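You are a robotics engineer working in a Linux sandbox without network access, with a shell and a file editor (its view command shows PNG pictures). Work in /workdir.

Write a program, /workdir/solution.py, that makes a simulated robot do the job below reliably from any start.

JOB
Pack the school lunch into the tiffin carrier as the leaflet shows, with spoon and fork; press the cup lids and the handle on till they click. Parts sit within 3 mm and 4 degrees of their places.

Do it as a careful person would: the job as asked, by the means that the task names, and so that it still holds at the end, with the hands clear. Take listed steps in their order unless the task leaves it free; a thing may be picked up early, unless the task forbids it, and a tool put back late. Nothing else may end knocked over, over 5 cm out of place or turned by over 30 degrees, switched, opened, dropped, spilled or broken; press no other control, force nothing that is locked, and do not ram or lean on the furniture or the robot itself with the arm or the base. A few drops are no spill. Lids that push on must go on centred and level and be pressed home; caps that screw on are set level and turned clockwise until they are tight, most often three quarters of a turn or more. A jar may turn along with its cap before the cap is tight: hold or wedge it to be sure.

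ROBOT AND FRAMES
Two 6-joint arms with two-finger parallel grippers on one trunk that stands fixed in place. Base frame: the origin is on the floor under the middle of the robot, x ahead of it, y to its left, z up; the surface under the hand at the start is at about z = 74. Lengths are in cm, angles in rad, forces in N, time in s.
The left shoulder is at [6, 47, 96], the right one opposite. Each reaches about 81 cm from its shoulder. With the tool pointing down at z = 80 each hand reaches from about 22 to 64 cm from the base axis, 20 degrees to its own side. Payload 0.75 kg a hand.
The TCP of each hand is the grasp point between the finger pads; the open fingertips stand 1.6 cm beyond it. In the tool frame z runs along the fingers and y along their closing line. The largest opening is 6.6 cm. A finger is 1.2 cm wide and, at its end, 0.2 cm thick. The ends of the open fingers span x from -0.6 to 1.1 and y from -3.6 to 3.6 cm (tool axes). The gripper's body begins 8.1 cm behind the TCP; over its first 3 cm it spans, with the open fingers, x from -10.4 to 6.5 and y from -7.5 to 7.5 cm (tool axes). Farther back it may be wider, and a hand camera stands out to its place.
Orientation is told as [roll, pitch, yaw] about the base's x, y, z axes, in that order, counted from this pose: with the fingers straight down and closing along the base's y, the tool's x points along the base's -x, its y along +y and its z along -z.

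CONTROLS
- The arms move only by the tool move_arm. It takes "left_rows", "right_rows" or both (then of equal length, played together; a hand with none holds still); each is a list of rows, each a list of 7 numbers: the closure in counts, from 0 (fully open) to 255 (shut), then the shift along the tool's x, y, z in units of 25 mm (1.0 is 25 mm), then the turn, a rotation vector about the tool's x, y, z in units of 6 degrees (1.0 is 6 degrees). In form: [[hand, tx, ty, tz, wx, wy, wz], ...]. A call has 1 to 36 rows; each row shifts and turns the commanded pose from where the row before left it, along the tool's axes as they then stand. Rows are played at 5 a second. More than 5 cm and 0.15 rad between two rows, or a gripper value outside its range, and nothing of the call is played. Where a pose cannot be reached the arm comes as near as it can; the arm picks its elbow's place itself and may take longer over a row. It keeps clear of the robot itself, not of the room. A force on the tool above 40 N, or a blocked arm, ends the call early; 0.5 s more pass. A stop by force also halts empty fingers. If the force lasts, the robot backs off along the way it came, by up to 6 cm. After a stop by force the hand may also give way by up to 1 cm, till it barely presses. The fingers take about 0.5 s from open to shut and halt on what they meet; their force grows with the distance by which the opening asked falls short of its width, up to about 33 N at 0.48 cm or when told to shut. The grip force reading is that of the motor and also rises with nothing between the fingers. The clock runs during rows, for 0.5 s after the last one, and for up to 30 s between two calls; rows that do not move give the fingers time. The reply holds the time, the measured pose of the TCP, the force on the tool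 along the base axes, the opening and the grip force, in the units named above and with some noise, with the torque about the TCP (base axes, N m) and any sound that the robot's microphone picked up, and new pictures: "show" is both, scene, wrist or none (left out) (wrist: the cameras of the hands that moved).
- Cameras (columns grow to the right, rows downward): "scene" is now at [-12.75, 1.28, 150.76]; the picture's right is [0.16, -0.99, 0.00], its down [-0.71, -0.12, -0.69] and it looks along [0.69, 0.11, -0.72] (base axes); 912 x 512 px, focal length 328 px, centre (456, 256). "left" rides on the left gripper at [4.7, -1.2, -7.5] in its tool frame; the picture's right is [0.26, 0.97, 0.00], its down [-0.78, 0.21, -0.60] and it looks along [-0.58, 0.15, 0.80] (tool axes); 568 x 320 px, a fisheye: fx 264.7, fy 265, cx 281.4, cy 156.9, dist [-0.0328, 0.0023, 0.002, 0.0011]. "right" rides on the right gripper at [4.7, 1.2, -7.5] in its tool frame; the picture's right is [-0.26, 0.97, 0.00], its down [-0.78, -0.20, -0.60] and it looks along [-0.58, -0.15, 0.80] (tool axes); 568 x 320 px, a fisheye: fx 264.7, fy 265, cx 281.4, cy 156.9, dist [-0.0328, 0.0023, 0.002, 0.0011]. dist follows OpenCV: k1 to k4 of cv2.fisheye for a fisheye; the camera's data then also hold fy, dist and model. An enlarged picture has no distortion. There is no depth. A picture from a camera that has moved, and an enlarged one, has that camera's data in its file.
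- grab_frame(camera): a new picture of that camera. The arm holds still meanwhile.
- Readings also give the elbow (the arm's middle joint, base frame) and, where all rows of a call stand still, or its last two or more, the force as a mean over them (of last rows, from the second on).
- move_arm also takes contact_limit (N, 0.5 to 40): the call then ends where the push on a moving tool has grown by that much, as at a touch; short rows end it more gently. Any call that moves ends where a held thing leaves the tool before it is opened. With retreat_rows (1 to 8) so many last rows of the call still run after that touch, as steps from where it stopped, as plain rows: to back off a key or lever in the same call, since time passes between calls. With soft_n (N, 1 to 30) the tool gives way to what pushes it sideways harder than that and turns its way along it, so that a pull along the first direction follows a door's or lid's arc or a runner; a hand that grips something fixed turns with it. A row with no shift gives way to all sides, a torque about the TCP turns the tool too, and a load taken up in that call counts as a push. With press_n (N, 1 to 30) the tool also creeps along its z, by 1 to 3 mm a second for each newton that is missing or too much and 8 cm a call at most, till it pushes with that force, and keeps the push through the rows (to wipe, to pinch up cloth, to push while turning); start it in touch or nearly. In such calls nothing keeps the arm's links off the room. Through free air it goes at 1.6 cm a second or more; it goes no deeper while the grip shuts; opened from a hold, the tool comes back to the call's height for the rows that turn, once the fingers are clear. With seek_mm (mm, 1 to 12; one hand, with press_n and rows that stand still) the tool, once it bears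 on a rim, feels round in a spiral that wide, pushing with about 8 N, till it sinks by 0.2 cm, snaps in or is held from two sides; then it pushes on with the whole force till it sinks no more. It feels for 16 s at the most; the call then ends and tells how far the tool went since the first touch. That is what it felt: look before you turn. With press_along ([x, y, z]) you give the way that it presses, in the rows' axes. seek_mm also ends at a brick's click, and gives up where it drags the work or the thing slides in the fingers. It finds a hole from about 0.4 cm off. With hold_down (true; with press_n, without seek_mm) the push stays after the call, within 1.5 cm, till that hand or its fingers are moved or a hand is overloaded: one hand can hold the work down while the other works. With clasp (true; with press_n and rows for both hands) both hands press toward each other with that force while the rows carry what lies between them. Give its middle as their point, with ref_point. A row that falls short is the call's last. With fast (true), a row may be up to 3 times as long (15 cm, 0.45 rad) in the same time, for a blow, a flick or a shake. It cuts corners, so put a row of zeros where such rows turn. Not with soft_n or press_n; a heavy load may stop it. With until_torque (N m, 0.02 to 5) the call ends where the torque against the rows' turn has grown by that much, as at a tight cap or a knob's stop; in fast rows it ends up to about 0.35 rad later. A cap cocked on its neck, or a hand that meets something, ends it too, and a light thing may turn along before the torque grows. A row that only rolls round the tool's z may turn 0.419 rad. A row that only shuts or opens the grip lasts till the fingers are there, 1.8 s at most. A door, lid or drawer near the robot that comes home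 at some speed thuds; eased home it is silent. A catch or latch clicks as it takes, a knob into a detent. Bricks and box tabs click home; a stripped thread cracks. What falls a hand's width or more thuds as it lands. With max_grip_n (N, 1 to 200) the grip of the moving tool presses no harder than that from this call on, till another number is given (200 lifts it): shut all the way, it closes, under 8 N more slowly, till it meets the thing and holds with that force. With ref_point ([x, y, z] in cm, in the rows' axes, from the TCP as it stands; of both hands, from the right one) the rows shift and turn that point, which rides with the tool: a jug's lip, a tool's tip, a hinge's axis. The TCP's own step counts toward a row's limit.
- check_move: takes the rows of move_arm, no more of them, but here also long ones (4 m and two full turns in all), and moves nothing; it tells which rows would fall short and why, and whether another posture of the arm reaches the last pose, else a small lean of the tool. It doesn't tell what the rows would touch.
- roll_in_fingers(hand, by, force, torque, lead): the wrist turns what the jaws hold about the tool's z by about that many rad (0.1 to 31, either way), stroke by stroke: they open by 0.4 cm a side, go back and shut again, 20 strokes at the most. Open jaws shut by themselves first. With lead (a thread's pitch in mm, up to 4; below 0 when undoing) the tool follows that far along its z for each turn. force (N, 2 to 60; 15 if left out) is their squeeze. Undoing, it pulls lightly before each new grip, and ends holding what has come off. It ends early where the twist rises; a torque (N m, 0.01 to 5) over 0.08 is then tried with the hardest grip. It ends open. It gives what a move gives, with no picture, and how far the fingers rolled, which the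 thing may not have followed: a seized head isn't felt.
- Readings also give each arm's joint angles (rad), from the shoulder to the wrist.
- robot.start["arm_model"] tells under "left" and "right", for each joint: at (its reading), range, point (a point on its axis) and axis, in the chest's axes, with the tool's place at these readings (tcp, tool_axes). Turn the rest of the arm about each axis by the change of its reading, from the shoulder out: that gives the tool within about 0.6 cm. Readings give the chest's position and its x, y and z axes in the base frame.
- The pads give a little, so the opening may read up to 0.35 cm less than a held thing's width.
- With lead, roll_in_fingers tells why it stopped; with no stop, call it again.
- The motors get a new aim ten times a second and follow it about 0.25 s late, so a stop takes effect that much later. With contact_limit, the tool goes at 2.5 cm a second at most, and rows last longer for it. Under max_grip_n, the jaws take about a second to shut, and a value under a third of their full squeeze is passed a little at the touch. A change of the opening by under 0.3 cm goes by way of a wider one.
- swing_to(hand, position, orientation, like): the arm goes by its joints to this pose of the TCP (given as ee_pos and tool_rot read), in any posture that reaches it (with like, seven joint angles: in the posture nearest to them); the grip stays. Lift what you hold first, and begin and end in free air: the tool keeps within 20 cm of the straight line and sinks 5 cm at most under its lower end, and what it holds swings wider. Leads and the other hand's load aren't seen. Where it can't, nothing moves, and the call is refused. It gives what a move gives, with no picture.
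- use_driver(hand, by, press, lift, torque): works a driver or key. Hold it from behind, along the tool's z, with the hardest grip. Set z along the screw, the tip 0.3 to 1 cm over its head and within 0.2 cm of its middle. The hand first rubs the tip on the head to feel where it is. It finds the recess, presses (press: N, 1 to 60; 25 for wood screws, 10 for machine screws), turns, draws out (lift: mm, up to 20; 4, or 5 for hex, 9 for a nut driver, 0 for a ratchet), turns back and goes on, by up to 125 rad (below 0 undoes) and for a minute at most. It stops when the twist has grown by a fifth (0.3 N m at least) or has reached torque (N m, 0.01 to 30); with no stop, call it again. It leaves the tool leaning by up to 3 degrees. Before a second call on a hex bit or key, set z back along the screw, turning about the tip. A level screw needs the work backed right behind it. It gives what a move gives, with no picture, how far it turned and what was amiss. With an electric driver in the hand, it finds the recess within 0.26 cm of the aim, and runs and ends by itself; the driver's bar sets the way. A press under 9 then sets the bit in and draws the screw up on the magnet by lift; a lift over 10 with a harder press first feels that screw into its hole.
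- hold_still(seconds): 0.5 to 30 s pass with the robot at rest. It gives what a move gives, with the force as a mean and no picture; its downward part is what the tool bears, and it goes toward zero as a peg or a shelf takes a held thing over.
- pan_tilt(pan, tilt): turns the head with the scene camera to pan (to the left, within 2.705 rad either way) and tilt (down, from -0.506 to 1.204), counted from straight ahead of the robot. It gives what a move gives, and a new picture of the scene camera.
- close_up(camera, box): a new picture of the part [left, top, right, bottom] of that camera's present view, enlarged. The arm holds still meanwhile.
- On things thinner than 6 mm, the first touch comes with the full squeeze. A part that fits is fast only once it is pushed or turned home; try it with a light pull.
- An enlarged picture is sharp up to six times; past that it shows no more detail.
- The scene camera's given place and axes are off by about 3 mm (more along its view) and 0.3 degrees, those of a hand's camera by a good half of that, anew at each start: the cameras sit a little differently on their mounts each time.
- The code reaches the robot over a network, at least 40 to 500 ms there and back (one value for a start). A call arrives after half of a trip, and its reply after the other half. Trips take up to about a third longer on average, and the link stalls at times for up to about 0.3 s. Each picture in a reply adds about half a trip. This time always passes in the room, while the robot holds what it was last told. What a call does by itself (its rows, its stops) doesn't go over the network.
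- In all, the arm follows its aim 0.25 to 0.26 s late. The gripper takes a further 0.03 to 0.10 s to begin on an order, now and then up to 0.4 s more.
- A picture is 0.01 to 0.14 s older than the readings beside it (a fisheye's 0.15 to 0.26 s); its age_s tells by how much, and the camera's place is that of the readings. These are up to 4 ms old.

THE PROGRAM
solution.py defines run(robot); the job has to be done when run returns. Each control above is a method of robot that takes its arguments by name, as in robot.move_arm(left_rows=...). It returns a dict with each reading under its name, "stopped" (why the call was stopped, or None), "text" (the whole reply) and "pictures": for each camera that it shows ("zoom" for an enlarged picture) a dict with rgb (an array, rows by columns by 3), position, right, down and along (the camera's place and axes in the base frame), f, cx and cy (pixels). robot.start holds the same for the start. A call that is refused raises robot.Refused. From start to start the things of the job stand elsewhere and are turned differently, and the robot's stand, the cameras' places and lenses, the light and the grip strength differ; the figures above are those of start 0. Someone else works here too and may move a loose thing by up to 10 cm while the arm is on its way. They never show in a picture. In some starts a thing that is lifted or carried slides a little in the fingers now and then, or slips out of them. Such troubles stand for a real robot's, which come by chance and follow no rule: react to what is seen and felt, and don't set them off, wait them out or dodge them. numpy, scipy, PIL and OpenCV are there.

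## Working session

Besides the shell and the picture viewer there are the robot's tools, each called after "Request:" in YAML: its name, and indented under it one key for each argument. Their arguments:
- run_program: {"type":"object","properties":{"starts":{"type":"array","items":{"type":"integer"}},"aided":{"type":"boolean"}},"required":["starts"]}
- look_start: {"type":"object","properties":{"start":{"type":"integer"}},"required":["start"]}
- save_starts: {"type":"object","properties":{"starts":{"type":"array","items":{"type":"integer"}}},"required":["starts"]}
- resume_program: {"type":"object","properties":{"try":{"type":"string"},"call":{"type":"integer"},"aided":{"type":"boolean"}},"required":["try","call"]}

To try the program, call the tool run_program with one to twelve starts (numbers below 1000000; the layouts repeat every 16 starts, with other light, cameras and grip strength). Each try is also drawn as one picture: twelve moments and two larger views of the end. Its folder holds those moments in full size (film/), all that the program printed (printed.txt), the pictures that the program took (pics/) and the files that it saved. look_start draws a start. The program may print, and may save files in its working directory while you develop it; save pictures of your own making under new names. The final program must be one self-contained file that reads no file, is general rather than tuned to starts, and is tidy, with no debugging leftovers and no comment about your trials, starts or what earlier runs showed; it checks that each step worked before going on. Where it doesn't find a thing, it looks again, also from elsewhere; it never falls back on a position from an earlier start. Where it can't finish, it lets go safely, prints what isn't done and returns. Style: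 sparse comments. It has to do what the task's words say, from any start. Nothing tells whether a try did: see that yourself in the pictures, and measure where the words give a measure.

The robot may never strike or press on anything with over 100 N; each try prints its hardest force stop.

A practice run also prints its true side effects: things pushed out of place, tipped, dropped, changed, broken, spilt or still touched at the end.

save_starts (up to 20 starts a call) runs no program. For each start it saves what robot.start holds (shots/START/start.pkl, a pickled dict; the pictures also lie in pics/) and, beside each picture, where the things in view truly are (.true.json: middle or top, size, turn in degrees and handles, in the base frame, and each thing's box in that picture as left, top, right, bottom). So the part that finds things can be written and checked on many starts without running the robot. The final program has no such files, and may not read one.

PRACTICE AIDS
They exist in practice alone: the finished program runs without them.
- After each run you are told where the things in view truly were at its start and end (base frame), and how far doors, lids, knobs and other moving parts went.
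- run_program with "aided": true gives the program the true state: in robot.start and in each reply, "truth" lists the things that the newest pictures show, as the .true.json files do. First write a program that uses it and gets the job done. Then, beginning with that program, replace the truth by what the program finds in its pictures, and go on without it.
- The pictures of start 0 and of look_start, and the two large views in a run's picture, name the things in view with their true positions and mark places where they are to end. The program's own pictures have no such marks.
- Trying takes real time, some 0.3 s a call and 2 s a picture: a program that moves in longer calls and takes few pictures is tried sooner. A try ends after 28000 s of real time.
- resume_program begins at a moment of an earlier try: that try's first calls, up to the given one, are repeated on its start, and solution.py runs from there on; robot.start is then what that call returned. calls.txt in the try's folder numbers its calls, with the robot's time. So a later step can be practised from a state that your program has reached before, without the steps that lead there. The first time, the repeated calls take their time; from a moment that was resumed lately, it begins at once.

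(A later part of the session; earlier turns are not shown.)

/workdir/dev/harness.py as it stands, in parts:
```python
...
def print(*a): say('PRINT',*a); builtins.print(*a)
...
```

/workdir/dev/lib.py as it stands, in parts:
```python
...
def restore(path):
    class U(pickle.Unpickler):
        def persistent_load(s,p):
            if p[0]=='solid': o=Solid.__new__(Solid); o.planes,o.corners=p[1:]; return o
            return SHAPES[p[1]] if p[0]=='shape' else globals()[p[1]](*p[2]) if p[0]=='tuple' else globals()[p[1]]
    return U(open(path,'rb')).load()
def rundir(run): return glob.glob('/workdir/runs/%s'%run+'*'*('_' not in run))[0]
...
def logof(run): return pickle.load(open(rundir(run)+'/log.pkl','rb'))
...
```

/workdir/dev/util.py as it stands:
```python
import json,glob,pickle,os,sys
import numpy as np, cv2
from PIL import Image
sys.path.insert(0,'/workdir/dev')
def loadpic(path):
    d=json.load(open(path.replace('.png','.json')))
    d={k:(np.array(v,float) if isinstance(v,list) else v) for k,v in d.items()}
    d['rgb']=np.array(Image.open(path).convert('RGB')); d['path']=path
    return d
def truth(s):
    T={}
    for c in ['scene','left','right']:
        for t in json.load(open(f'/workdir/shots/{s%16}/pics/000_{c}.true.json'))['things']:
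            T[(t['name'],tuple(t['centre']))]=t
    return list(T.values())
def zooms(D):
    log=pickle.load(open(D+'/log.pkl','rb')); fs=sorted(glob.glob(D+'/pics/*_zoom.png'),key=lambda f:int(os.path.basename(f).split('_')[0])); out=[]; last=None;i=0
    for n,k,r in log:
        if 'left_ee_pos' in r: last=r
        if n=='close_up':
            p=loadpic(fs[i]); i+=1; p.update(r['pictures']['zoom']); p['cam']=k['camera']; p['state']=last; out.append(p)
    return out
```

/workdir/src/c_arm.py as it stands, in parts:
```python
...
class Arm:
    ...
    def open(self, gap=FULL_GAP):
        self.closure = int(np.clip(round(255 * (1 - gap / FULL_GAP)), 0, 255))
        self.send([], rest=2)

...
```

```bash
cd /workdir; grep TRUTH runs/025_start10/log.txt | tail -15 | sed 's/| egg.*| noodle[^|]*//; s/| egg[^|]*//g; s/mine[^|]*//' | awk '{$2="";$3=""; print}' | cut -c1-260; python3 - <<'E'
import pickle,glob
import sys
sys.path.insert(0,'/workdir/dev')
from lib import *
for n in (280,295,334):
    d=restore(rundir('025_start10')+'/f%04d.pkl'%n)
    print(n,[(t['name'],t['centre'],t['foot_top_z'],t['tilt']) for t in d['truth'] if 'cup' in t['name']])
E
grep -h -A8 "lower True" runs/02[2-5]*/log.txt | grep -B1 "heard" | grep -o "push [0-9]* .*" | awk '{print $2}' | sort | uniq -c; grep -h -A1 "heard: snap\|REPLY.*snap" runs/02[2-5]*/log.txt | head
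```

```text
186   frame [53.5, 23.1, 83.8] yaw -91.0 tilt 0.0 | plain tin [-0. 0.1] z[ 5.4 11. ] yaw 125 tilt 0
212   frame [53.5, 23.1, 83.8] yaw -91.0 tilt 0.0 | plain tin [-0. 0.1] z[ 5.4 11. ] yaw 125 tilt 0
236   frame [53.5, 23.1, 83.8] yaw -91.0 tilt 0.0 | plain tin [-0. 0.1] z[ 5.4 11. ] yaw 125 tilt 0 | sauce cup [2.8 0.15] z[6.2 9.3] yaw 58 tilt 0
261   frame [53.5, 23.1, 83.8] yaw -91.0 tilt 0.0 | plain tin [-0. 0.1] z[ 5.4 11. ] yaw 125 tilt 0 | stew cup [-2.7 -0.05] z[6.2 9.3] yaw 62 tilt 0 | sauce cup [2.8 0.15] z[6.2 9.3] yaw 58 tilt 0
307   frame [53.5, 23.1, 83.8] yaw -91.0 tilt 0.0 | plain tin [0.1 0.2] z[ 5.4 11. ] yaw 126 tilt 0 | stew cup [-2.6 0.05] z[6.2 9.3] yaw 62 tilt 0 | sauce cup [2.89 0.45] z[6.2 9.3] yaw 59 tilt 0
346   frame [53.5, 23.1, 83.8] yaw -91.0 tilt 0.0 | plain tin [0.1 0.2] z[ 5.4 11. ] yaw 126 tilt 0 | stew cup [-2.6 0.05] z[6.2 9.3] yaw 63 tilt 0 | sauce cup [2.8 0.25] z[6.2 9.3] yaw 59 tilt 0
384   frame [53.5, 23.1, 83.8] yaw -91.0 tilt 0.0 | plain tin [0.1 0.1] z[ 5.4 11. ] yaw 126 tilt 0 | stew cup [-2.6 0.05] z[6.2 9.3] yaw 62 tilt 0 | sauce cup [3. 0.15] z[6.2 9.3] yaw 59 tilt 0
427   frame [53.5, 23.1, 83.8] yaw -91.0 tilt 0.0 | plain tin [0.1 0.1] z[ 5.4 11. ] yaw 126 tilt 0 | stew cup [-2.6 0.05] z[6.2 9.3] yaw 63 tilt 0 | sauce cup [2.99 0.65] z[6.2 9.3] yaw 59 tilt 0
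468   frame [53.6, 23.1, 83.8] yaw -91.0 tilt 0.0 | plain tin [0.2 0.1] z[ 5.4 11. ] yaw 125 tilt 0 | stew cup [-2.5 0.06] z[6.2 9.3] yaw 62 tilt 0 | sauce cup [3. 0.15] z[6.2 9.3] yaw 59 tilt 0
507   frame [53.6, 23.1, 83.8] yaw -91.0 tilt 0.0 | plain tin [0.2 0.1] z[ 5.4 11. ] yaw 125 tilt 0 | stew cup [-2.5 0.06] z[6.2 9.3] yaw 62 tilt 0 | sauce cup [2.9 0.25] z[6.2 9.3] yaw 58 tilt 0
545   frame [53.6, 23.1, 83.8] yaw -91.0 tilt 0.0 | plain tin [0.2 0.1] z[ 5.4 11. ] yaw 126 tilt 0 | stew cup [-2.5 0.06] z[6.2 9.3] yaw 62 tilt 0 | sauce cup [2.9 0.05] z[6.2 9.3] yaw 58 tilt 0
584   frame [53.5, 23.1, 83.8] yaw -91.0 tilt 0.0 | plain tin [ 0.2 -0.1] z[ 5.4 11. ] yaw 125 tilt 0 | stew cup [-2.5 -0.14] z[6.2 9.3] yaw 61 tilt 0 | sauce cup [ 3. -0.05] z[6.2 9.3] yaw 58 tilt 0
626   frame [53.5, 23.1, 83.8] yaw -91.0 tilt 0.0 | plain tin [0.2 0. ] z[ 5.4 11. ] yaw 125 tilt 0 | stew cup [-2.5 -0.14] z[6.2 9.3] yaw 61 tilt 0 | sauce cup [2.9 0.15] z[6.2 9.3] yaw 59 tilt 0
667   frame [53.6, 23.1, 83.8] yaw -91.0 tilt 0.0 | plain tin [ 0.2 -0.1] z[ 5.4 11. ] yaw 125 tilt 0 | stew cup [-2.5 -0.14] z[6.2 9.3] yaw 62 tilt 0 | sauce cup [3. 0.15] z[6.2 9.3] yaw 58 tilt 0
669   frame [53.6, 23.1, 83.8] yaw -91.0 tilt 0.0 | plain tin [ 0.2 -0.1] z[ 5.4 11. ] yaw 125 tilt 0 | stew cup [-2.5 -0.14] z[6.2 9.3] yaw 62 tilt 0 | sauce cup [3. 0.15] z[6.2 9.3] yaw 58 tilt 0
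280 [('stew cup', [53.5, 25.8, 81.7], [80.2, 83.3], 0), ('sauce cup', [53.6, 20.3, 81.7], [80.2, 83.3], 0)]
295 [('stew cup', [53.6, 25.7, 81.7], [80.2, 83.3], 0), ('sauce cup', [53.7, 20.2, 81.7], [80.2, 83.3], 0)]
334 [('stew cup', [53.6, 25.7, 81.7], [80.2, 83.3], 0), ('sauce cup', [53.6, 20.3, 81.7], [80.2, 83.3], 0)]
      1 14
      1 20
      1 8
 227  411.9 REPLY move_arm None heard: snap
 227  411.9   move z10.4 [0.01 0.09 -0.20 | 0.1 0.2 0.0] F [1.3, 0.1, 4.6]
--
 255  454.8 REPLY move_arm None heard: snap
 255  454.8   move z10.3 [-0.03 0.03 -0.27 | 0.1 -0.0 0.1] F [1.2, -1.7, 6.8]
--
 273  571.6 REPLY move_arm None heard: snap
 273  571.6   move z10.4 [0.08 -0.08 -0.18 | 0.1 0.2 0.1] F [2.9, -1.0, 5.1]
--
 307  625.4 REPLY move_arm None heard: snap
```

View /workdir/runs/025_start10/f0295.jpg

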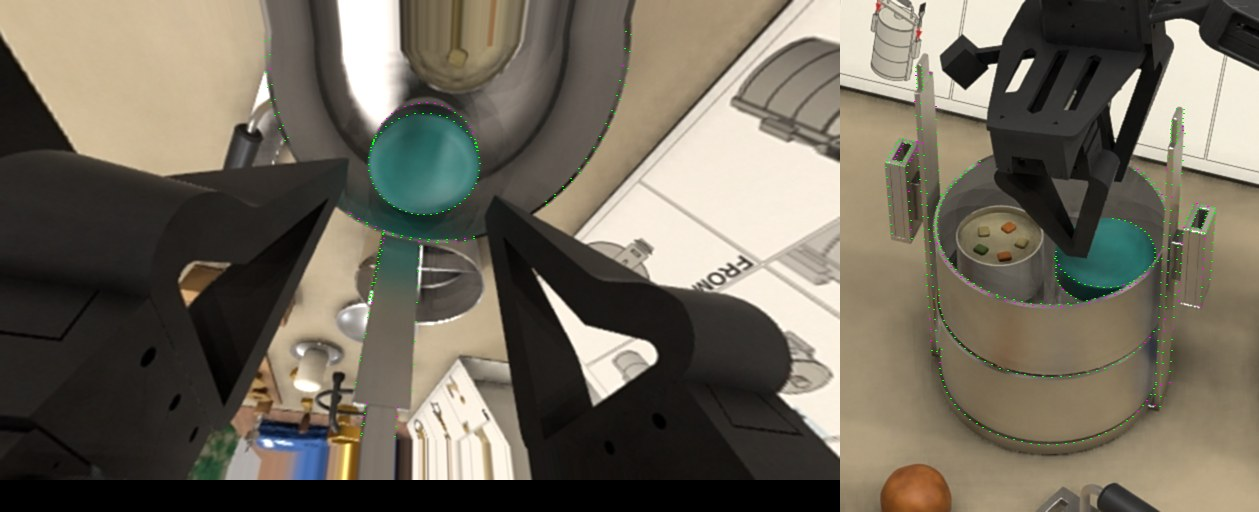

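```bash
cd /workdir; grep -n "REPLY" runs/025_start10/log.txt | head -5; python3 - <<'E'
import pickle,glob
import sys
sys.path.insert(0,'/workdir/dev')
from lib import *
for f in sorted(glob.glob(rundir('025_start10')+'/f0[234]*.pkl')):
    n=int(f[-8:-4])
    if not 274<n<400: continue
    d=restore(f)
    print(n,[(t['name'][:5],t['centre'],t['foot_top_z'],t['tilt']) for t in d['truth'] if 'cup' in t['name'] and 'stew' not in t['name'] and t['centre'][0]>45])
for e in logof('025_start10'):
    if 283<=e[0]<=286: print(e[0],e[1],e[3].get('heard'),e[3]['t'],e[3]['left_ee_pos'], len(e[2].get('left_rows',[])))
E
grep -h -B1 -A1 "snap" runs/02[2-5]*/log.txt | grep -v "^--" | grep -A1 snap | grep -v "snap\|^--" | awk '{print $3,$4}' | sed 's/\.[0-9]//' | sort | uniq -c
```

```text
277 [('sauce', [53.6, 20.3, 81.7], [80.2, 83.3], 0)]
280 [('sauce', [53.6, 20.3, 81.7], [80.2, 83.3], 0)]
295 [('sauce', [53.7, 20.2, 81.7], [80.2, 83.3], 0)]
311 [('sauce', [53.9, 20.2, 81.7], [80.2, 83.3], 0)]
313 [('sauce', [53.9, 20.2, 81.7], [80.2, 83.3], 0)]
318 [('sauce', [53.9, 20.1, 83.3], [81.8, 84.9], 0)]
321 [('sauce', [53.4, 20.5, 82.9], [81.3, 84.5], 1)]
334 [('sauce', [53.6, 20.3, 81.7], [80.2, 83.3], 0)]
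350 [('sauce', [53.7, 20.3, 81.7], [80.2, 83.3], 0)]
352 [('sauce', [53.7, 20.3, 81.7], [80.2, 83.3], 0)]
357 [('sauce', [53.7, 20.3, 83.3], [81.7, 84.8], 0)]
361 [('sauce', [53.5, 20.3, 83.0], [81.4, 84.6], 1)]
373 [('sauce', [53.5, 20.2, 81.7], [80.2, 83.3], 0)]
388 [('sauce', [53.6, 20.1, 81.7], [80.2, 83.3], 0)]
390 [('sauce', [53.6, 20.1, 81.7], [80.2, 83.3], 0)]
398 [('sauce', [53.6, 20.1, 83.1], [81.6, 84.7], 0)]
283 move_arm None 712.2 [53.63, 20.33, 86.08] 2
284 move_arm None 714.5 [53.78, 20.29, 84.89] 7
285 move_arm None 716.2 [53.76, 20.28, 84.83] 4
286 move_arm None 717.5 [53.77, 20.29, 84.81] 2
     28 move z10
      7 move z22
      1 push 14
      1 push 20
      1 push 26
      3 push 8
      1 shut 15
      1 shut 46
```

```bash
cd /workdir; for f in runs/02[2-5]*/log.txt; do grep -h -B4 -A1 "snap" $f | awk -v f=$f '/^--/{b="";next} {b=b"\n"substr($0,1,110)} /snap/{getline; if ($3=="push"||$3=="shut") print f b "\n" substr($0,1,110); b=""}'; done | grep -v "settle\|fit" | head -60; grep -h "error handle\|error cup lid" runs/02[2-5]*/log.txt | grep -v "h [1-9]" | awk '{print $4,$(NF-4),$(NF-2)}' | tr '\n' ';'
```

```text
runs/022_start3/log.txt
 642 1231.7   error handle [-0.08 -0.05  0.65] aside 0.10 h 0.65 lean 0.1 yaw -0.5
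 643 1234.4   move z22.4 [-0.01 -0.01 -0.48 | 0.5 0.3 0.1] F [0.9, 0.5, 5.6]
 643 1234.4   lower True (0, 0)
 644 1235.9 REPLY move_arm None heard: snap
 644 1235.9   shut 1.45 32.6
runs/022_start4/log.txt
 230  424.9   move z10.7 [-0.28 0.17 -0.78 | 0.5 0.5 0.1] F [-0.7, -0.1, 7.2]
 230  424.9   lower True (0, 0)
 231  426.3   shut 4.99 31.1
 232  427.4 REPLY move_arm None heard: snap
 232  427.4   push 8 [53.18 19.1  84.81] F [-3.9, 2.6, 6.7] gap 5.0
runs/022_start4/log.txt
 525  995.4   move z22.8 [-0.03 -0.04 -0.45 | -0.1 0.3 -0.1] F [12.7, -6.6, 4.1]
 525  995.4   lower True (0, 0)
 526  996.8   shut 1.48 33.4
 527  998.0   push 8 [53.04 21.85 97.18] F [10.6, -6.3, 6.6] gap 1.48
 528  999.0 REPLY move_arm None heard: snap
 528  999.0   push 14 [53.05 21.86 97.14] F [-1.0, 0.4, 1.8] gap 1.48
runs/023_start8/log.txt
 262  528.0   shut 4.95 31.2
 263  529.1   push 8 [52.94 21.79 84.38] F [-4.4, 3.3, 11.4] gap 4.95
 264  530.1   push 14 [52.93 21.81 84.34] F [-6.3, 3.0, 14.5] gap 4.95
 265  531.2   push 20 [52.93 21.83 84.27] F [-6.6, 5.6, 17.6] gap 4.95
 266  532.2 REPLY move_arm None heard: snap
 266  532.2   push 26 [52.95 21.82 84.14] F [3.5, -1.6, 20.6] gap 4.95
runs/023_start8/log.txt
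 588 1085.6   lower True (0, 0)
 589 1087.1   shut 1.43 32.7
 590 1088.1   push 8 [50.93 21.83 97.1 ] F [11.0, -4.4, 3.0] gap 1.43
 591 1089.2   push 14 [50.92 21.85 97.1 ] F [4.9, -1.6, 3.2] gap 1.43
 592 1090.2 REPLY move_arm None heard: snap
 592 1090.2   push 20 [50.92 21.93 96.99] F [11.1, -3.7, 8.1] gap 1.42
runs/025_start13/log.txt
 265  489.0   move z10.3 [-0.14 0.07 -0.35 | 0.4 0.6 -0.0] F [2.5, -0.6, 4.8]
 265  489.0   lower True (0, 0)
 266  490.4 REPLY move_arm None heard: snap
 266  490.4   shut 4.96 28.5
runs/025_start15/log.txt
 646 1173.7   error handle [0.02 0.05 0.79] aside 0.05 h 0.79 lean 0.1 yaw -0.3
 647 1176.1   move z22.6 [-0.11 -0.02 -0.51 | 0.2 0.4 0.3] F [2.6, -1.0, 3.2]
 647 1176.1   lower True (0, 0)
 648 1177.4   shut 1.45 30.2
 649 1178.4 REPLY move_arm None heard: snap
 649 1178.4   push 8 [53.24 23.7  97.  ] F [4.6, -2.0, 8.4] gap 1.45
runs/025_start5/log.txt
 571 1065.9   error handle [0.16 0.13 0.34] aside 0.17 h 0.34 lean 1.6 yaw 0.2
 572 1068.5   move z23.1 [-0.16 -0.02 -0.39 | 0.0 0.8 0.2] F [-10.7, 4.5, 0.3]
 572 1068.5   lower True (0, 0)
 573 1070.1   shut 1.48 28.8
 574 1071.2 REPLY move_arm None heard: snap
 574 1071.2   push 8 [58.03 26.56 97.4 ] F [-2.9, 2.0, 6.4] gap 1.48
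handle 0.51 0.1;handle 0.17 0.4;handle 0.56 0.5;handle 0.29 0.3;handle 0.65 0.1;handle 0.15 0.9;handle 0.76 0.1;handle 0.10 0.4;handle 0.47 0.2;handle 0.13 0.2;handle 0.47 0.3;handle 0.23 0.5;handle 0.45 0.1;handle 0.10 0.4;handle 0.56 0.1;handle -0.14 0.2;handle 0.64 0.1;handle 0.12 0.5;cup 0.01 1.1;cup 0.02 1.1;cup 0.01 1.2;cup 0.03 0.7;cup 0.01 1.4;cup -0.03 0.9;cup -0.02 0.8;cup -0.02 0.8;cup 0.03 0.7;cup -0.01 0.8;handle 0.79 0.1;handle 0.08 0.6;handle 0.76 0.4;handle 0.37 0.3;handle 0.34 1.6;handle 0.03 0.9;
```

```bash
cd /workdir; tail -n 32 runs/025_start13/log.txt | grep -v TRUTH | cut -c1-330 | head -30
```

```text
 295  563.3   settle True 0 [0.05 0.04 -0.08 | -0.2 -0.2 -0.3]
 296  567.6   move z2.0 [-0.07 -0.06 -0.34 | -0.3 0.1 0.3] F [-7.8, -13.6, 4.9]
 296  567.6   lower True (0, 0)
 297  569.2 ", line 2125, in pack
    self.attempt(self.fill, place)
    ~~~~~~~~~~~~^^^^^^^^^^^^^^^^^^
  File "solution.py", line 2102, in attempt
    step(*arguments)
    ~~~~^^^^^^^^^^^^
  File "solution.py", line 2033, in fill
    if goal is place and (not hold or mark < POOR and thing.kind not in CUTLERY) and self.relay(thing, place, mark):
                                                                                     ~~~~~~~~~~^^^^^^^^^^^^^^^^^^^^
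  File "solution.py", line 1903, in relay
    self.put(arm, stop, way)
    ~~~~~~~~^^^^^^^^^^^^^^^^
  File "solution.py", line 2185, in new
    r=old(self,*a,**k)
  File "solution.py", line 1785, in put
    arm.move(arm.way_out.pop(), 1.0)
    ~~~~~~~~^^^^^^^^^^^^^^^^^^^^^^^^
  File "solution.py", line 2185, in new
    r=old(self,*a,**k)
  File "solution.py", line 590, in move
    self.follow(self.line(T), speed, free)
                ~~~~~~~~~^^^
  File "solution.py", line 585, in line
    if any(q is None for q in path) or np.abs(np.diff([self.joints(start, 0.1), *path], axis=0)).max() > 0.6:
                                              ~~~~~~~^^^^^^^^^^^^^^^^^^^^^^^^^^^^^^^^^^^^^^^^^^
    a = asanyarray(a)
```

```bash
cd /workdir; sed -n '/^ 237 /,/^ 297 /p' runs/025_start13/log.txt | grep -v "TRUTH\|settle True" | cut -c1-200 | head -60; python3 - <<'E'
import sys
sys.path.insert(0,'/workdir/dev')
from lib import *
for e in logof('025_start13')[-3:]: print(e[0],e[3].get('left_joint angles'),e[3].get('right_joint angles'))
E
```

```text
 237  438.1   fit f0237 cam [-0.06 0.07 -0.01 | -0.0 -0.0 -0.0] cup lid 0.87/130 [-0.09 0.01 0.02 | 0.6 0.5 0.0]
 239  444.9   move z1.9 [-0.10 0.04 -0.32 | 0.0 0.4 0.1] F [2.2, 0.2, 1.6]
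 239  444.9   lower True (0, 0)
 241  448.2   move z5.1 [0.02 0.05 -0.01 | -0.0 -0.0 -0.0] F [-0.2, 0.3, -4.1]
 241  448.2 CHECKPOINT 241 done 6 cpu 115 00:35 MB 484
 241  448.2 TAKE left cup lid [53. 39. 74.] lean 20 w 5.0/6.6
 245  460.4   fit f0245 cam [-0.01 0.01 0.10 | 0.1 0.1 0.0]
 246  463.8   move z5.2 [0.02 -0.06 0.04 | 0.0 0.2 0.1] F [-0.6, -0.9, 1.8]
 248  463.8   fit f0248 cam [-0.02 0.07 -0.01 | -0.0 -0.0 0.0] cup lid 0.91/136 [-0.01 -0.02 0.00 | 0.0 0.0 -0.0]
 249  466.4   move z2.2 [-0.04 -0.03 -0.30 | 0.0 0.2 0.2] F [-6.6, 0.4, 2.8]
 252  470.8   shut 5.0 10.3
 253  473.0   move z8.7 [-0.04 0.10 0.01 | 0.0 -0.3 -0.1] F [-2.1, 0.5, -5.2]
 255  473.0   fit f0255 cam [0.01 -0.04 -0.05 | 0.0 0.0 0.0] cup lid 0.81/100 [-0.05 0.03 -0.02 | 0.2 0.6 -0.1]
 255  473.0   grip off [-0.09 0.02 -0.01 | 0.1 0.8 -0.2] gap 5.0
 255  473.0 PUT cup lid [55.15 22.63 82.39] way 1.75 () 0
 258  480.1   fit f0258 cam [0.00 0.01 0.05 | 0.0 0.0 0.0] cup lid 0.74/99 [0.00 0.01 0.04 | 0.2 0.2 -0.1] frame 0.76/232 [0.10 0.02 0.00 | 0.0 -0.0 -0.1] plain tin 0.79/196 [0.04 0.06 -0.00 | 0.0 -0.
 259  483.0   move z11.8 [-0.00 -0.08 0.21 | -0.0 -0.0 -0.3] F [-0.4, 0.2, 2.1]
 261  483.0   fit f0261 cam [-0.02 -0.02 0.01 | -0.1 -0.0 0.0] cup lid 0.72/82 [-0.03 -0.02 -0.01 | -0.0 0.3 0.0] frame 0.78/219 [0.01 0.01 0.00 | -0.0 -0.0 -0.0] plain tin 0.81/197 [-0.02 -0.01 -0.00
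 265  489.0   move z10.3 [-0.14 0.07 -0.35 | 0.4 0.6 -0.0] F [2.5, -0.6, 4.8]
 265  489.0   lower True (0, 0)
 266  490.4 REPLY move_arm None heard: snap
 266  490.4   shut 4.96 28.5
 269  495.2   move z13.2 [0.06 0.20 -0.19 | -0.2 0.3 0.1] F [8.7, -5.7, -2.2]
 271  495.2   fit f0271 cam [-0.01 -0.02 -0.05 | -0.1 0.1 0.0] frame 0.76/240 [0.01 -0.01 0.00 | -0.0 -0.0 -0.1] plain tin 0.80/215 [0.10 -0.12 -0.00 | 0.0 0.0 -0.0] closed cup 0.85/129 [0.17 -0.12 0.
 271  495.2   error closed cup [0.28 0.05 0.  ] aside 0.28 h 0.00 lean 0.0 yaw 0.0
 271  495.2   error stew cup [ 0.1  -0.07  0.06] aside 0.12 h 0.06 lean 0.0 yaw 0.0
 275  502.2   fit f0275 cam [-0.03 0.01 -0.00 | 0.1 0.1 -0.0] frame 0.76/286 [-0.03 -0.00 0.00 | -0.0 -0.0 0.1] plain tin 0.77/300 [0.03 0.03 -0.00 | 0.0 -0.0 -0.0] closed cup 0.83/146 [-0.07 -0.05 0.
 275  502.2   error closed cup [0.19 0.02 0.07] aside 0.19 h 0.07 lean 0.0 yaw 0.0
 275  502.2   error stew cup [ 0.   -0.1   0.03] aside 0.10 h 0.03 lean 0.0 yaw 0.0
 275  502.2 PLACED cup lid True try 3
 275  502.2 CHECKPOINT 275 done 7 cpu 128 00:36 MB 484
 276  535.6 TAKE right cup lid [ 36.66 -15.9   74.  ] lean 8 w 5.0/6.6
 280  540.1   fit f0280 cam [-0.17 -0.01 0.20 | -0.2 0.0 0.2]
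 281  543.6   move z5.4 [0.00 0.12 0.14 | 0.2 -0.1 -0.0] F [1.4, -0.2, 3.1]
 283  543.6   fit f0283 cam [-0.07 0.03 0.00 | 0.0 -0.0 -0.0] cup lid 0.82/137 [0.02 -0.01 -0.02 | 0.0 -0.0 0.0]
 285  547.5   move z2.2 [0.11 -0.02 -0.00 | -0.1 -0.2 -0.3] F [-3.8, -3.5, 2.5]
 286  549.7   shut 4.97 11.0
 287  552.0   move z8.7 [-0.08 0.06 0.13 | 0.1 0.2 -0.1] F [1.5, 0.6, -4.4]
 289  552.0   fit f0289 cam [0.05 0.07 0.01 | -0.0 0.0 -0.0] cup lid 0.81/99 [-0.10 0.04 0.05 | -0.1 -1.3 0.0]
 289  552.0   grip off [-0.03 -0.01 0.02 | -0.2 -1.5 0.1] gap 4.97
 289  552.0 PUT cup lid [34.  8. 74.] way 0.87 () 0
 292  559.9   fit f0292 cam [-0.02 -0.08 -0.05 | 0.2 0.0 0.0] spoon 0.68/74 [-0.33 -0.04 -0.01 | -0.4 2.4 -0.3]
 294  559.9   fit f0294 cam [-0.00 0.08 0.03 | -0.0 -0.0 -0.0] cup lid 0.86/95 [0.06 -0.00 0.01 | -0.0 -0.4 0.0]
 295  563.3   move z8.7 [0.05 0.05 -0.08 | -0.2 -0.2 -0.3] F [-6.1, -13.0, -0.4]
 296  567.6   move z2.0 [-0.07 -0.06 -0.34 | -0.3 0.1 0.3] F [-7.8, -13.6, 4.9]
 296  567.6   lower True (0, 0)
 297  569.2 ", line 2125, in pack
295 [0.054, -0.387, 0.0, 1.759, 0.003, 1.766, 0.047] [1.11, 1.045, 0.0, 0.632, 0.031, 1.295, -0.038]
296 [0.054, -0.387, 0.0, 1.759, 0.003, 1.766, 0.047] [1.11, 1.134, 0.0, 0.672, 0.03, 1.162, -0.03]
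297 [0.054, -0.387, 0.0, 1.759, 0.003, 1.766, 0.047] [1.11, 1.145, 0.0, 0.672, 0.023, 1.164, -0.03]
```

```bash
cd /workdir; n=$(grep -n "TAKE left fork" runs/025_start5/log.txt | head -1 | cut -d: -f1); tail -n +$n runs/025_start5/log.txt | grep -v "settle True" | cut -c1-250 | head -50
```

```text
 618 1129.1 TAKE left fork [41.91 -4.42 74.6 ] lean 33 w 2.2/4.0
 622 1141.2   fit f0622 cam [-0.01 0.05 -0.02 | 0.1 0.0 -0.0] frame 0.74/93 [0.17 0.20 0.00 | -0.0 -0.0 1.2] stand 0.98/139 [0.09 -0.13 0.01 | 0.0 -0.0 1.5] tray 1.00/36 [0.03 -0.00 0.01 | 0.0 -0.0 0.2] fork 0.64/183 [-0.04 -0.08 -0.00 | -1.6 -0.8 -0
 624 1141.2   fit f0624 cam [-0.03 0.09 0.00 | -0.1 -0.0 -0.0] fork 0.72/184 [-0.03 0.04 0.01 | -0.1 0.3 1.6]
 627 1147.5   move z13.1 [-0.08 0.03 -0.03 | 0.2 0.2 0.3] F [-8.7, 9.6, 2.2]
 628 1149.2   shut 1.99 28.6
 629 1151.5   move z19.6 [-0.05 0.02 0.02 | -0.2 0.4 -0.2] F [1.1, -0.7, -5.0]
 631 1151.5   fit f0631 cam [0.03 -0.14 -0.01 | 0.1 0.0 -0.0] fork 0.91/164 [-0.02 -0.04 0.00 | -0.1 0.0 0.0]
 631 1151.5   grip off [-0.22 -0.09 -0.09 | 0.0 -0.2 -0.4] gap 1.99
 631 1151.5 PUT fork [65.64 25.95 82.5 ] way 3.14 (1.8, 0, 0.4) 0
 635 1165.2   fit f0635 cam [0.03 0.03 0.03 | -0.0 -0.0 -0.0] fork 0.75/143 [-0.14 -0.01 0.00 | -0.2 1.6 0.0] frame 0.75/81 [-0.01 -0.03 0.00 | -0.0 -0.0 0.3]
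 636 1167.5   move z28.0 [-0.05 -0.01 -0.15 | 0.3 0.5 0.3] F [-14.8, 4.5, -5.0]
 640 1172.9   move z27.6 [-0.10 -0.08 -0.02 | 0.1 -0.2 0.1] F [16.0, -5.6, 2.5]
 641 1174.6   move z26.4 [-0.04 -0.04 -0.09 | 0.1 -0.1 0.1] F [15.9, -4.5, 2.6]
 643 1174.6   fit f0643 cam [0.02 -0.09 -0.01 | 0.0 0.0 0.1] fork 0.54/98 [-0.03 0.01 0.00 | -0.3 0.8 -0.0] frame 0.63/75 [-0.04 -0.01 0.00 | 0.0 -0.0 -0.4]
 649 1182.5   settle False 6 [-0.06 0.11 -0.47 | 0.2 0.8 0.2]
 650 1184.8   move z25.1 [-0.07 0.07 -0.89 | 0.6 1.2 0.1] F [-3.0, 0.8, 8.7]
 652 1184.8   fit f0652 cam [0.13 -0.05 0.01 | 0.0 0.1 -0.0] fork 0.73/113 [0.01 0.03 -0.00 | -1.0 0.5 -0.0] frame 0.72/68 [0.05 0.03 0.00 | 0.0 0.0 -0.1]
 652 1184.8   error fork [ 0.38 -0.01  5.01] aside 0.20 h 5.00 lean 1.7 yaw 0.0
 653 1187.2   move z26.5 [-0.01 -0.07 -0.17 | -0.2 0.1 0.2] F [-13.3, 4.5, -3.3]
 653 1187.2   lower False (0, 0)
 654 1188.5   move z26.4 [-0.13 -0.06 -0.10 | -0.2 0.3 0.1] F [-13.7, 5.1, -4.0]
 660 1193.0   fit f0660 cam [-0.09 -0.02 -0.02 | -0.0 -0.1 0.1] fork 0.66/101 [-0.02 0.03 0.00 | 0.1 0.0 -0.0] frame 0.68/76 [-0.02 -0.02 0.00 | 0.0 0.0 0.0]
 661 1196.1   move z25.1 [0.03 -0.08 0.20 | -0.2 -0.0 -0.0] F [15.1, -5.0, 0.5]
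 663 1196.1   fit f0663 cam [-0.02 -0.02 -0.01 | 0.1 -0.0 -0.0] fork 0.62/76 [0.03 -0.01 0.00 | 1.1 -1.2 -0.0] frame 0.72/93 [0.04 0.00 0.00 | 0.0 0.0 -0.1]
 663 1196.1   error fork [-0.37 -0.1   3.9 ] aside 0.23 h 3.90 lean 1.6 yaw 0.1
 664 1200.3   move z20.8 [-1.01 -0.03 -3.43 | 1.4 4.6 -0.2] F [8.1, -2.8, 20.0]
 664 1200.3   lower True (0, 0)
 666 1204.0   move z23.5 [0.03 -0.05 0.21 | -0.4 -0.3 -0.4] F [12.8, -5.0, 0.2]
 668 1204.0   fit f0668 cam [-0.07 0.11 0.01 | -0.1 -0.0 0.0] frame 0.80/132 [0.06 0.04 -0.00 | 0.0 0.0 0.2] fork 0.52/98 [-0.13 -0.56 0.03 | -4.8 0.2 17.1]
 668 1204.0   error fork [0.07 0.5  0.03] aside 0.13 h 0.01 lean 4.8 yaw 16.9
 672 1208.5   fit f0672 cam [-0.03 -0.12 -0.04 | 0.2 -0.1 -0.1] frame 0.73/161 [-0.06 -0.03 0.00 | -0.0 -0.0 -0.0] fork 0.28/97 [-0.03 0.19 -0.00 | -0.6 -2.7 9.0]
 672 1208.5 PLACED fork False try 1
 672 1208.5 TRUTH frame [57.9, 27.1, 83.8] yaw 176.0 tilt 0.0 mine [58.08 26.51] -4.6 | handle [ 0. -0.] z[18.3 23.1] yaw -1 tilt 0 | fork [ 8.44 -0.21] z[12.  24.5] yaw -0 tilt 18 | lid [ 0. -0.] z[15.4 18.2] yaw 95 tilt 0 | spoon [-7.32  0.09] z[ 8
 672 1208.5 CHECKPOINT 672 done 16 cpu 324 00:56 MB 483
 673 1208.5 FIND fork False [65.84 26.42 82.5 ] -> [65.84 26.42 82.5 ]
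 675 1219.9 FIND fork False [65.84 26.42 82.5 ] -> [65.84 26.42 82.5 ]
 676 1219.9 FIND fork True [65.84 26.42 82.5 ] -> [73.85 33.44 74.  ]
 676 1219.9 PRINT Stopping: the fork is out of reach
 676 1219.9 PRINT left: ['fork']
 677 1219.9 TRUTH frame [57.9, 27.1, 83.8] yaw 176.0 tilt 0.0 mine [58.08 26.51] -4.6 | handle [ 0. -0.] z[18.3 23.1] yaw -1 tilt 0 | fork [ 8.44 -0.21] z[12.  24.5] yaw -0 tilt 18 | lid [ 0. -0.] z[15.4 18.2] yaw 95 tilt 0 | spoon [-7.32  0.09] z[ 8
```

```bash
cd /workdir; python3 - <<'E'
import glob,re
for f in sorted(glob.glob('/workdir/runs/02[0-5]_*/log.txt')):
    L=open(f).read().splitlines(); t=''; p=''
    for i,l in enumerate(L):
        if 'TAKE' in l: t=l
        if 'PUT' in l: p=l
        if 'lower' in l and ('spoon' in t or 'fork' in t):
            e=[x for x in L[i-5:i] if 'error' in x]
            print(f[14:26],t.split()[4],' '.join(t.split()[-4:]),'d',p.split()[-1],l.split()[3],'|',L[i-1][19:],'|',e and ' '.join(e[-1].split()[4:]).replace('aside','a'))
E
```

```text
020_start0/l spoon lean 30 w 2.8/4.6 d ] True | z20.0 [-0.03 0.07 -0.30 | 0.4 0.1 0.2] F [-0.9, -0.2, 5.1] | [-0.18 -0.09 3.86] a 0.03 h 3.85 lean 1.8 yaw -1.0
020_start0/l fork lean 45 w 0.2/2.0 d ] True | z21.1 [-0.28 -0.15 -0.23 | 0.2 0.5 -0.2] F [1.7, -1.1, 5.3] | [-0.11 0.41 4.14] a 0.37 h 4.14 lean 0.5 yaw 0.3
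020_start5/l spoon lean 15 w 2.8/4.6 d ] True | z20.0 [-0.01 -0.03 -0.39 | 0.0 0.5 0.1] F [1.6, -1.2, 9.6] | [-0.03 0.04 4.21] a 0.04 h 4.21 lean 0.1 yaw 0.3
020_start5/l fork lean 30 w 2.2/4.0 d ] True | z20.0 [-0.24 -0.00 -0.40 | 0.3 0.8 0.3] F [2.4, -0.1, 2.9] | [0.45 0. 4.4 ] a 0.30 h 4.40 lean 1.4 yaw -0.3
020_start8/l spoon lean 30 w 2.8/4.6 d ] True | z20.0 [-0.06 0.04 -0.24 | 0.1 0.2 0.1] F [0.1, -1.3, 7.0] | [-0.08 -0.01 3.93] a 0.07 h 3.93 lean 0.1 yaw 0.7
020_start8/l fork lean 45 w 0.2/2.0 d 0.] True | z20.7 [-0.09 0.08 -0.09 | 0.3 -0.1 0.3] F [2.1, 1.6, 6.5] | [ 0.06 -0.01 4.01] a 0.07 h 4.01 lean 0.2 yaw 0.1
021_start0/l spoon lean 30 w 2.8/4.6 d 0 True | z20.2 [0.03 0.15 -0.32 | 0.8 -0.2 -0.3] F [4.0, 0.2, 11.3] | [-0.03 0.13 4.07] a 0.12 h 4.07 lean 0.2 yaw -0.2
021_start0/l fork lean 45 w 0.2/2.0 d 0 True | z21.2 [-0.12 -0.15 -0.39 | 0.0 0.6 -0.1] F [2.6, -1.5, 3.4] | [-0.14 0.22 4.16] a 0.22 h 4.16 lean 0.4 yaw 0.2
022_start11/ spoon lean 30 w 2.8/4.6 d 0 True | z20.0 [-0.11 -0.03 -0.36 | 0.5 -0.1 -0.1] F [5.1, 0.2, 7.1] | [0. 0.08 4.15] a 0.09 h 4.15 lean 0.2 yaw -0.3
022_start11/ fork lean 45 w 0.2/2.0 d 0 True | z21.1 [-0.06 -0.04 -0.27 | 0.1 0.6 -0.1] F [1.1, -1.8, 4.7] | [0.05 0.12 4.21] a 0.09 h 4.21 lean 0.4 yaw -0.2
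022_start2/l spoon lean 15 w 0.5/2.3 d 0 True | z11.1 [-0.20 -0.52 -1.23 | -1.6 0.4 -0.0] F [1.7, 4.4, 11.2] | []
022_start4/l spoon lean 30 w 2.8/4.6 d 0 True | z20.0 [-0.13 -0.10 -0.34 | -0.1 0.1 -0.1] F [-0.6, 1.3, 6.9] | [-0.06 -0.02 3.98] a 0.04 h 3.98 lean 0.4 yaw 0.1
022_start4/l fork lean 30 w 2.2/4.0 d 0 True | z20.0 [-0.08 0.03 -0.33 | 0.1 0.1 -0.0] F [2.0, -1.1, 7.1] | [-0.03 -0.01 4.26] a 0.01 h 4.26 lean 0.2 yaw -0.2
022_start7/l spoon lean 30 w 2.8/4.6 d 0.6 False | z24.3 [-0.18 -0.06 -0.19 | 0.1 -0.0 -0.1] F [2.2, -2.4, -3.9] | [-0.04 2.52 2.87] a 1.24 h 2.74 lean 11.4 yaw -2.8
022_start7/l spoon lean 30 w 2.8/4.6 d 0.6 True | z20.6 [-0.28 0.19 -0.41 | 1.0 0.2 -0.3] F [6.0, -2.0, 7.7] | [ 0.09 -0.08 4.01] a 0.14 h 4.01 lean 0.5 yaw -0.6
022_start7/l fork lean 30 w 2.2/4.0 d 0 True | z19.9 [-0.27 -0.21 -0.31 | 0.3 0.2 -0.5] F [1.9, 0.5, 6.5] | [ 0. -0.29 4.47] a 0.20 h 4.47 lean 0.9 yaw 0.2
023_start12/ spoon lean 30 w 2.8/4.6 d 0 True | z20.2 [-0.11 -0.18 -0.37 | 0.3 0.5 0.0] F [1.6, 1.0, 4.5] | [-0.15 0.32 4.29] a 0.14 h 4.28 lean 1.9 yaw -0.4
023_start12/ fork lean 30 w 2.2/4.0 d 0 True | z20.1 [-0.05 -0.00 -0.16 | 0.3 -0.0 -0.2] F [1.4, -0.3, 5.9] | [0.04 0.19 4.12] a 0.16 h 4.12 lean 0.5 yaw -0.1
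023_start6/l spoon lean 30 w 2.8/4.6 d 0 True | z19.9 [0.06 0.18 -0.60 | 1.0 0.0 0.0] F [4.2, 0.7, 10.6] | [-0.03 -0.15 3.89] a 0.10 h 3.89 lean 1.9 yaw 0.2
023_start6/l fork lean 15 w 0.2/2.0 d 0 True | z12.5 [0.09 -0.22 -0.34 | -0.7 0.2 -0.2] F [1.5, 2.6, 7.4] | []
023_start8/l spoon lean 30 w 2.8/4.6 d 0 True | z20.2 [-0.09 0.03 -0.33 | 0.0 0.2 0.2] F [0.0, -0.1, 8.5] | [-0.04 0.11 4.17] a 0.13 h 4.17 lean 0.2 yaw 0.1
023_start8/l fork lean 15 w 0.2/2.0 d 0 True | z12.4 [-0.05 -0.11 -0.39 | -0.7 0.3 0.3] F [4.1, 6.7, 10.4] | []
023_start9/l spoon lean 30 w 0.5/2.3 d 0 True | z20.9 [-0.35 -0.04 -0.40 | -0.2 0.8 -0.1] F [3.1, -1.2, 9.2] | [-0.2 0.39 4.18] a 0.34 h 4.18 lean 0.8 yaw 0.3
023_start9/l fork lean 45 w 0.2/2.0 d 0 True | z21.1 [-0.24 0.03 -0.35 | 0.3 0.4 -0.5] F [-0.8, -0.9, 5.7] | [-0.04 0.22 4.17] a 0.18 h 4.17 lean 0.4 yaw 0.5
025_start15/ spoon lean 30 w 2.8/4.6 d 0 True | z20.0 [-0.20 -0.07 -0.37 | 0.6 -0.1 -0.4] F [2.2, 0.9, 8.4] | [-0.1 0.1 4.09] a 0.10 h 4.09 lean 0.4 yaw 0.4
025_start15/ fork lean 30 w 2.2/4.0 d 0 True | z21.0 [0.06 0.01 -0.15 | 0.2 0.1 0.0] F [3.1, -1.1, 4.5] | [-0.02 0.01 4.07] a 0.07 h 4.07 lean 0.7 yaw 0.2
025_start2/l spoon lean 36 w 2.8/4.6 d 0 False | z24.8 [-0.07 0.02 0.16 | 0.2 -0.2 -0.1] F [-9.3, 1.1, -1.2] | [-0.05 0.21 5.49] a 0.29 h 5.49 lean 1.2 yaw -0.4
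025_start2/l spoon lean 36 w 2.8/4.6 d 0 False | z24.7 [-0.02 -0.10 -0.04 | -0.2 -0.1 -0.0] F [4.3, 0.5, -3.4] | [-0.39 0.61 4.58] a 0.48 h 4.57 lean 2.2 yaw 0.5
025_start2/l spoon lean 36 w 2.8/4.6 d 0 True | z18.9 [-0.30 -0.36 -0.93 | 0.9 0.5 -0.5] F [1.4, 4.3, 11.6] | [-0.35 0.51 3.77] a 0.48 h 3.76 lean 1.3 yaw 0.1
025_start2/l fork lean 0 w 0.2/2.0 d 0 False | z16.8 [0.03 0.19 0.09 | 0.3 -0.2 0.0] F [-4.1, -5.8, -2.0] | [-0.02 0.17 3.05] a 0.15 h 3.05 lean 0.9 yaw -0.1
025_start2/l fork lean 0 w 0.2/2.0 d 0 False | z16.8 [-0.15 0.20 0.25 | 0.2 -0.2 0.1] F [-0.3, -0.4, -3.7] | [-0.43 -0.43 2.99] a 0.47 h 2.99 lean 2.2 yaw 0.1
025_start2/l fork lean 0 w 0.2/2.0 d 0 False | z16.8 [-0.14 -0.07 -0.04 | -0.2 -0.1 -0.1] F [1.0, -0.2, -5.3] | [ 0.35 -0.17 2.88] a 0.40 h 2.88 lean 1.0 yaw -0.5
025_start2/l fork lean 0 w 0.2/2.0 d 0 False | z16.8 [-0.03 0.12 0.29 | 0.3 -0.2 0.0] F [-0.3, -0.4, 0.1] | [-0.14 0.36 2.86] a 0.27 h 2.86 lean 1.2 yaw 0.1
025_start2/l fork lean 0 w 0.2/2.0 d 0 False | z16.8 [-0.07 0.07 -0.04 | 0.3 -0.3 0.1] F [1.2, 0.0, -4.5] | [-0.16 -0.39 2.74] a 0.34 h 2.74 lean 0.7 yaw 0.1
025_start2/l fork lean 0 w 0.2/2.0 d 0 False | z16.8 [0.36 -0.01 -0.18 | 0.2 -0.1 -0.2] F [0.4, -0.5, -4.8] | [0.05 1.02 2.68] a 0.35 h 2.65 lean 6.1 yaw -0.4
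025_start2/l fork lean 0 w 0.2/2.0 d 0 False | z16.9 [0.15 0.23 -0.01 | -0.2 -0.1 -0.0] F [-0.1, 1.1, -4.3] | [0.06 0.06 2.75] a 0.18 h 2.75 lean 1.0 yaw 0.3
025_start2/l fork lean 0 w 0.2/2.0 d 0 False | z16.9 [-0.00 -0.07 0.17 | 0.2 -0.1 -0.0] F [1.4, 0.6, -4.7] | [-0.04 -0.29 2.66] a 0.34 h 2.66 lean 0.4 yaw 0.1
025_start2/l fork lean 0 w 0.2/2.0 d 0 False | z16.9 [-0.06 -0.08 0.22 | 0.0 -0.3 0.2] F [0.7, 0.9, -5.7] | [ 0.15 -0.5 2.6 ] a 0.56 h 2.60 lean 0.4 yaw -0.0
025_start2/l fork lean 0 w 0.2/2.0 d 0 False | z16.9 [0.16 0.02 -0.18 | -0.1 -0.0 -0.4] F [0.1, 0.2, -4.6] | [-0.1 0.28 2.58] a 0.21 h 2.58 lean 0.8 yaw -0.0
025_start2/l fork lean 0 w 0.2/2.0 d 0 False | z16.9 [0.16 -0.10 -0.16 | -0.1 0.1 -0.0] F [0.9, 0.3, -4.2] | [-0.04 0.03 2.68] a 0.04 h 2.68 lean 0.7 yaw 0.3
025_start2/l fork lean 0 w 0.2/2.0 d 0 False | z16.9 [-0.13 -0.18 -0.36 | -0.6 0.2 -0.0] F [3.7, 3.6, -2.9] | [ 0.06 -0.53 2.63] a 0.45 h 2.63 lean 0.9 yaw -0.4
025_start2/l fork lean 0 w 0.2/2.0 d 0 False | z16.8 [-0.01 -0.05 0.01 | 0.1 -0.0 -0.1] F [0.2, 0.0, -5.2] | [-0.04 -0.35 2.56] a 0.26 h 2.56 lean 1.2 yaw -0.1
025_start2/l fork lean 0 w 0.2/2.0 d 0 True | z13.0 [-0.75 0.20 -0.58 | -0.8 0.6 0.9] F [2.2, 1.2, 6.6] | [-0.09 -0.21 2.44] a 0.18 h 2.44 lean 0.4 yaw -0.0
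025_start5/l spoon lean 15 w 0.5/2.3 d 0 True | z20.8 [-0.19 -0.03 -0.29 | 0.0 0.0 0.3] F [5.0, -1.2, 10.7] | [ 0.02 -0.14 4.41] a 0.09 h 4.41 lean 0.5 yaw -0.1
025_start5/l fork lean 33 w 2.2/4.0 d 0 False | z26.5 [-0.01 -0.07 -0.17 | -0.2 0.1 0.2] F [-13.3, 4.5, -3.3] | [ 0.38 -0.01 5.01] a 0.20 h 5.00 lean 1.7 yaw 0.0
025_start5/l fork lean 33 w 2.2/4.0 d 0 True | z20.8 [-1.01 -0.03 -3.43 | 1.4 4.6 -0.2] F [8.1, -2.8, 20.0] | [-0.37 -0.1 3.9 ] a 0.23 h 3.90 lean 1.6 yaw 0.1
```

```bash
cd /workdir; n=$(grep -n "TAKE left fork" runs/025_start2/log.txt | head -1 | cut -d: -f1); tail -n +$n runs/025_start2/log.txt | grep -v "settle True\|move z" | cut -c1-200 | head -60;  grep -B4 -A3 "PRINT Trying" runs/025_start2/log.txt | head -24 | cut -c1-150
```

```text
 928 1494.4 TAKE left fork [ 34.23 -11.09  74.6 ] lean 30 w 2.2/4.0
 932 1503.3   fit f0932 cam [0.05 0.01 0.00 | -0.0 0.1 0.0] frame 0.60/10 [-0.23 -0.08 -0.00 | 0.0 -0.0 0.2] stand 0.48/104 [-0.19 0.21 -0.01 | -0.0 0.0 2.6] tray 1.00/18 [0.01 -0.02 0.00 | -0.0 -0.0 
 934 1503.3   fit f0934 cam [0.00 -0.00 -0.00 | 0.0 0.0 0.0] fork 0.16/185 [-0.03 0.21 -0.01 | 1.0 0.4 2.6]
 934 1503.3 PRINT Trying again: the fork is not where it was.
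 936 1507.3 TRUTH frame [52.8, 22.5, 83.8] yaw -88.0 tilt 0.0 mine [52.78 23.52] -86.9 | handle [0. 0.] z[18.3 23.1] yaw -180 tilt 0 | lid [0.11 0.3 ] z[15.4 18.2] yaw -82 tilt 0 | spoon [-7.8   0.27]
 936 1507.3 CHECKPOINT 936 done 16 cpu 384 01:06 MB 486
 937 1507.3 FIND fork False [ 34.23 -11.09  74.6 ] -> [ 34.23 -11.09  74.6 ]
 939 1516.4 FIND fork False [ 34.23 -11.09  74.6 ] -> [ 34.23 -11.09  74.6 ]
 940 1516.4 FIND fork False [ 34.23 -11.09  74.6 ] -> [ 34.23 -11.09  74.6 ]
 942 1528.2 FIND fork False [ 34.23 -11.09  74.6 ] -> [ 34.23 -11.09  74.6 ]
 944 1539.7 FIND fork False [ 34.23 -11.09  74.6 ] -> [ 34.23 -11.09  74.6 ]
 946 1550.6 FIND fork False [ 34.23 -11.09  74.6 ] -> [ 34.23 -11.09  74.6 ]
 948 1561.8 FIND fork False [ 34.23 -11.09  74.6 ] -> [ 34.23 -11.09  74.6 ]
 950 1569.7 FIND fork False [ 34.23 -11.09  74.6 ] -> [ 34.23 -11.09  74.6 ]
 952 1577.9 FIND fork False [ 34.23 -11.09  74.6 ] -> [ 34.23 -11.09  74.6 ]
 955 1589.5 FIND fork False [ 34.23 -11.09  74.6 ] -> [ 34.23 -11.09  74.6 ]
 957 1597.1 FIND fork False [ 34.23 -11.09  74.6 ] -> [ 34.23 -11.09  74.6 ]
 959 1603.4 FIND fork False [ 34.23 -11.09  74.6 ] -> [ 34.23 -11.09  74.6 ]
 961 1609.4 FIND fork False [ 34.23 -11.09  74.6 ] -> [ 34.23 -11.09  74.6 ]
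 962 1618.0 PRINT Stopping: I can't find: fork
 962 1618.0 PRINT left: ['fork']
 963 1618.0 TRUTH frame [52.8, 22.5, 83.8] yaw -88.0 tilt 0.0 mine [52.78 23.52] -86.9 | handle [0. 0.] z[18.3 23.1] yaw -180 tilt 0 | lid [0.11 0.3 ] z[15.4 18.2] yaw -82 tilt 0 | spoon [-7.8   0.27]
 214  435.2   move z3.7 [-0.21 0.09 -0.40 | 0.3 0.5 -0.3] F [-5.8, 7.5, 3.4]
 217  438.4   settle True 3 [-0.00 -0.02 -0.02 | -0.1 -0.1 0.1]
 218  441.3   shut 4.28 9.7
 219  444.0 REPLY move_arm stopped in row 8 (left hand): the held thing left the tool; the commanded pose is now the measured one stopped in row 8 (le
 219  444.0 PRINT Trying again: the left arm was stopped: stopped in row 8 (left hand): the held thing left the tool; the commanded pose is now the me
 221  446.5   move z10.2 [0.08 -0.21 0.51 | -0.4 -0.4 -0.3] F [-4.2, 5.6, 1.8]
 222  447.4 TRUTH frame [52.9, 22.5, 83.8] yaw -90.0 tilt 0.0 mine [52.92 23.55] -88.7 | plain tin [0.1 0.2] z[ 5.4 11. ] yaw 86 tilt 0 | egg [ 0.  -2
 222  447.4 CHECKPOINT 222 done 4 cpu 135 00:35 MB 486
--
 597 1112.6   fit f0597 cam [-0.01 0.05 0.01 | 0.0 0.0 -0.0] lid 0.79/143 [-0.03 -0.03 0.00 | -0.7 0.2 -0.1] frame 0.66/292 [-0.01 0.02 0.00 | -0.0 0.
 602 1119.0   settle True 5 [-0.02 -0.03 -0.06 | -0.4 0.4 0.1]
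 603 1121.1   move z19.0 [-0.06 -0.04 -0.61 | 0.1 0.8 -0.2] F [-2.3, 0.6, 8.7]
 603 1121.1   lower True (0, -0.18)
 604 1122.3 PRINT Trying again: a straight move is out of reach.
 604 1122.3 TRUTH frame [53.0, 22.5, 83.8] yaw -90.0 tilt 0.0 mine [52.96 23.56] -89.1 | lid [-0.1  0. ] z[15.4 18.2] yaw -82 tilt 0 | divided tin [0.
 604 1122.3 CHECKPOINT 604 done 13 cpu 344 00:54 MB 486
 604 1122.3 TAKE left lid [53.05 23.56 89.38] lean 0 w 2.6/3.1
--
 864 1421.2   fit f0864 cam [0.00 0.01 -0.01 | -0.0 -0.0 -0.0] fork 0.78/191 [0.00 0.08 0.00 | 1.1 0.7 -0.0] stand 0.99/124 [-0.01 0.01 0.00 | -0.0 0.
 864 1421.2   error fork [-0.1   0.28  2.58] aside 0.21 h 2.58 lean 0.8 yaw -0.0
 865 1423.6   move z16.9 [0.16 0.02 -0.18 | -0.1 -0.0 -0.4] F [0.1, 0.2, -4.6]
 865 1423.6   lower False (-0.17, 0.17)
 865 1423.6 PRINT Trying again: the fork does not go into its place.
 866 1426.1   move z18.0 [-0.06 -0.06 0.01 | 0.2 -0.0 -0.1] F [-6.5, -6.6, -0.8]
```

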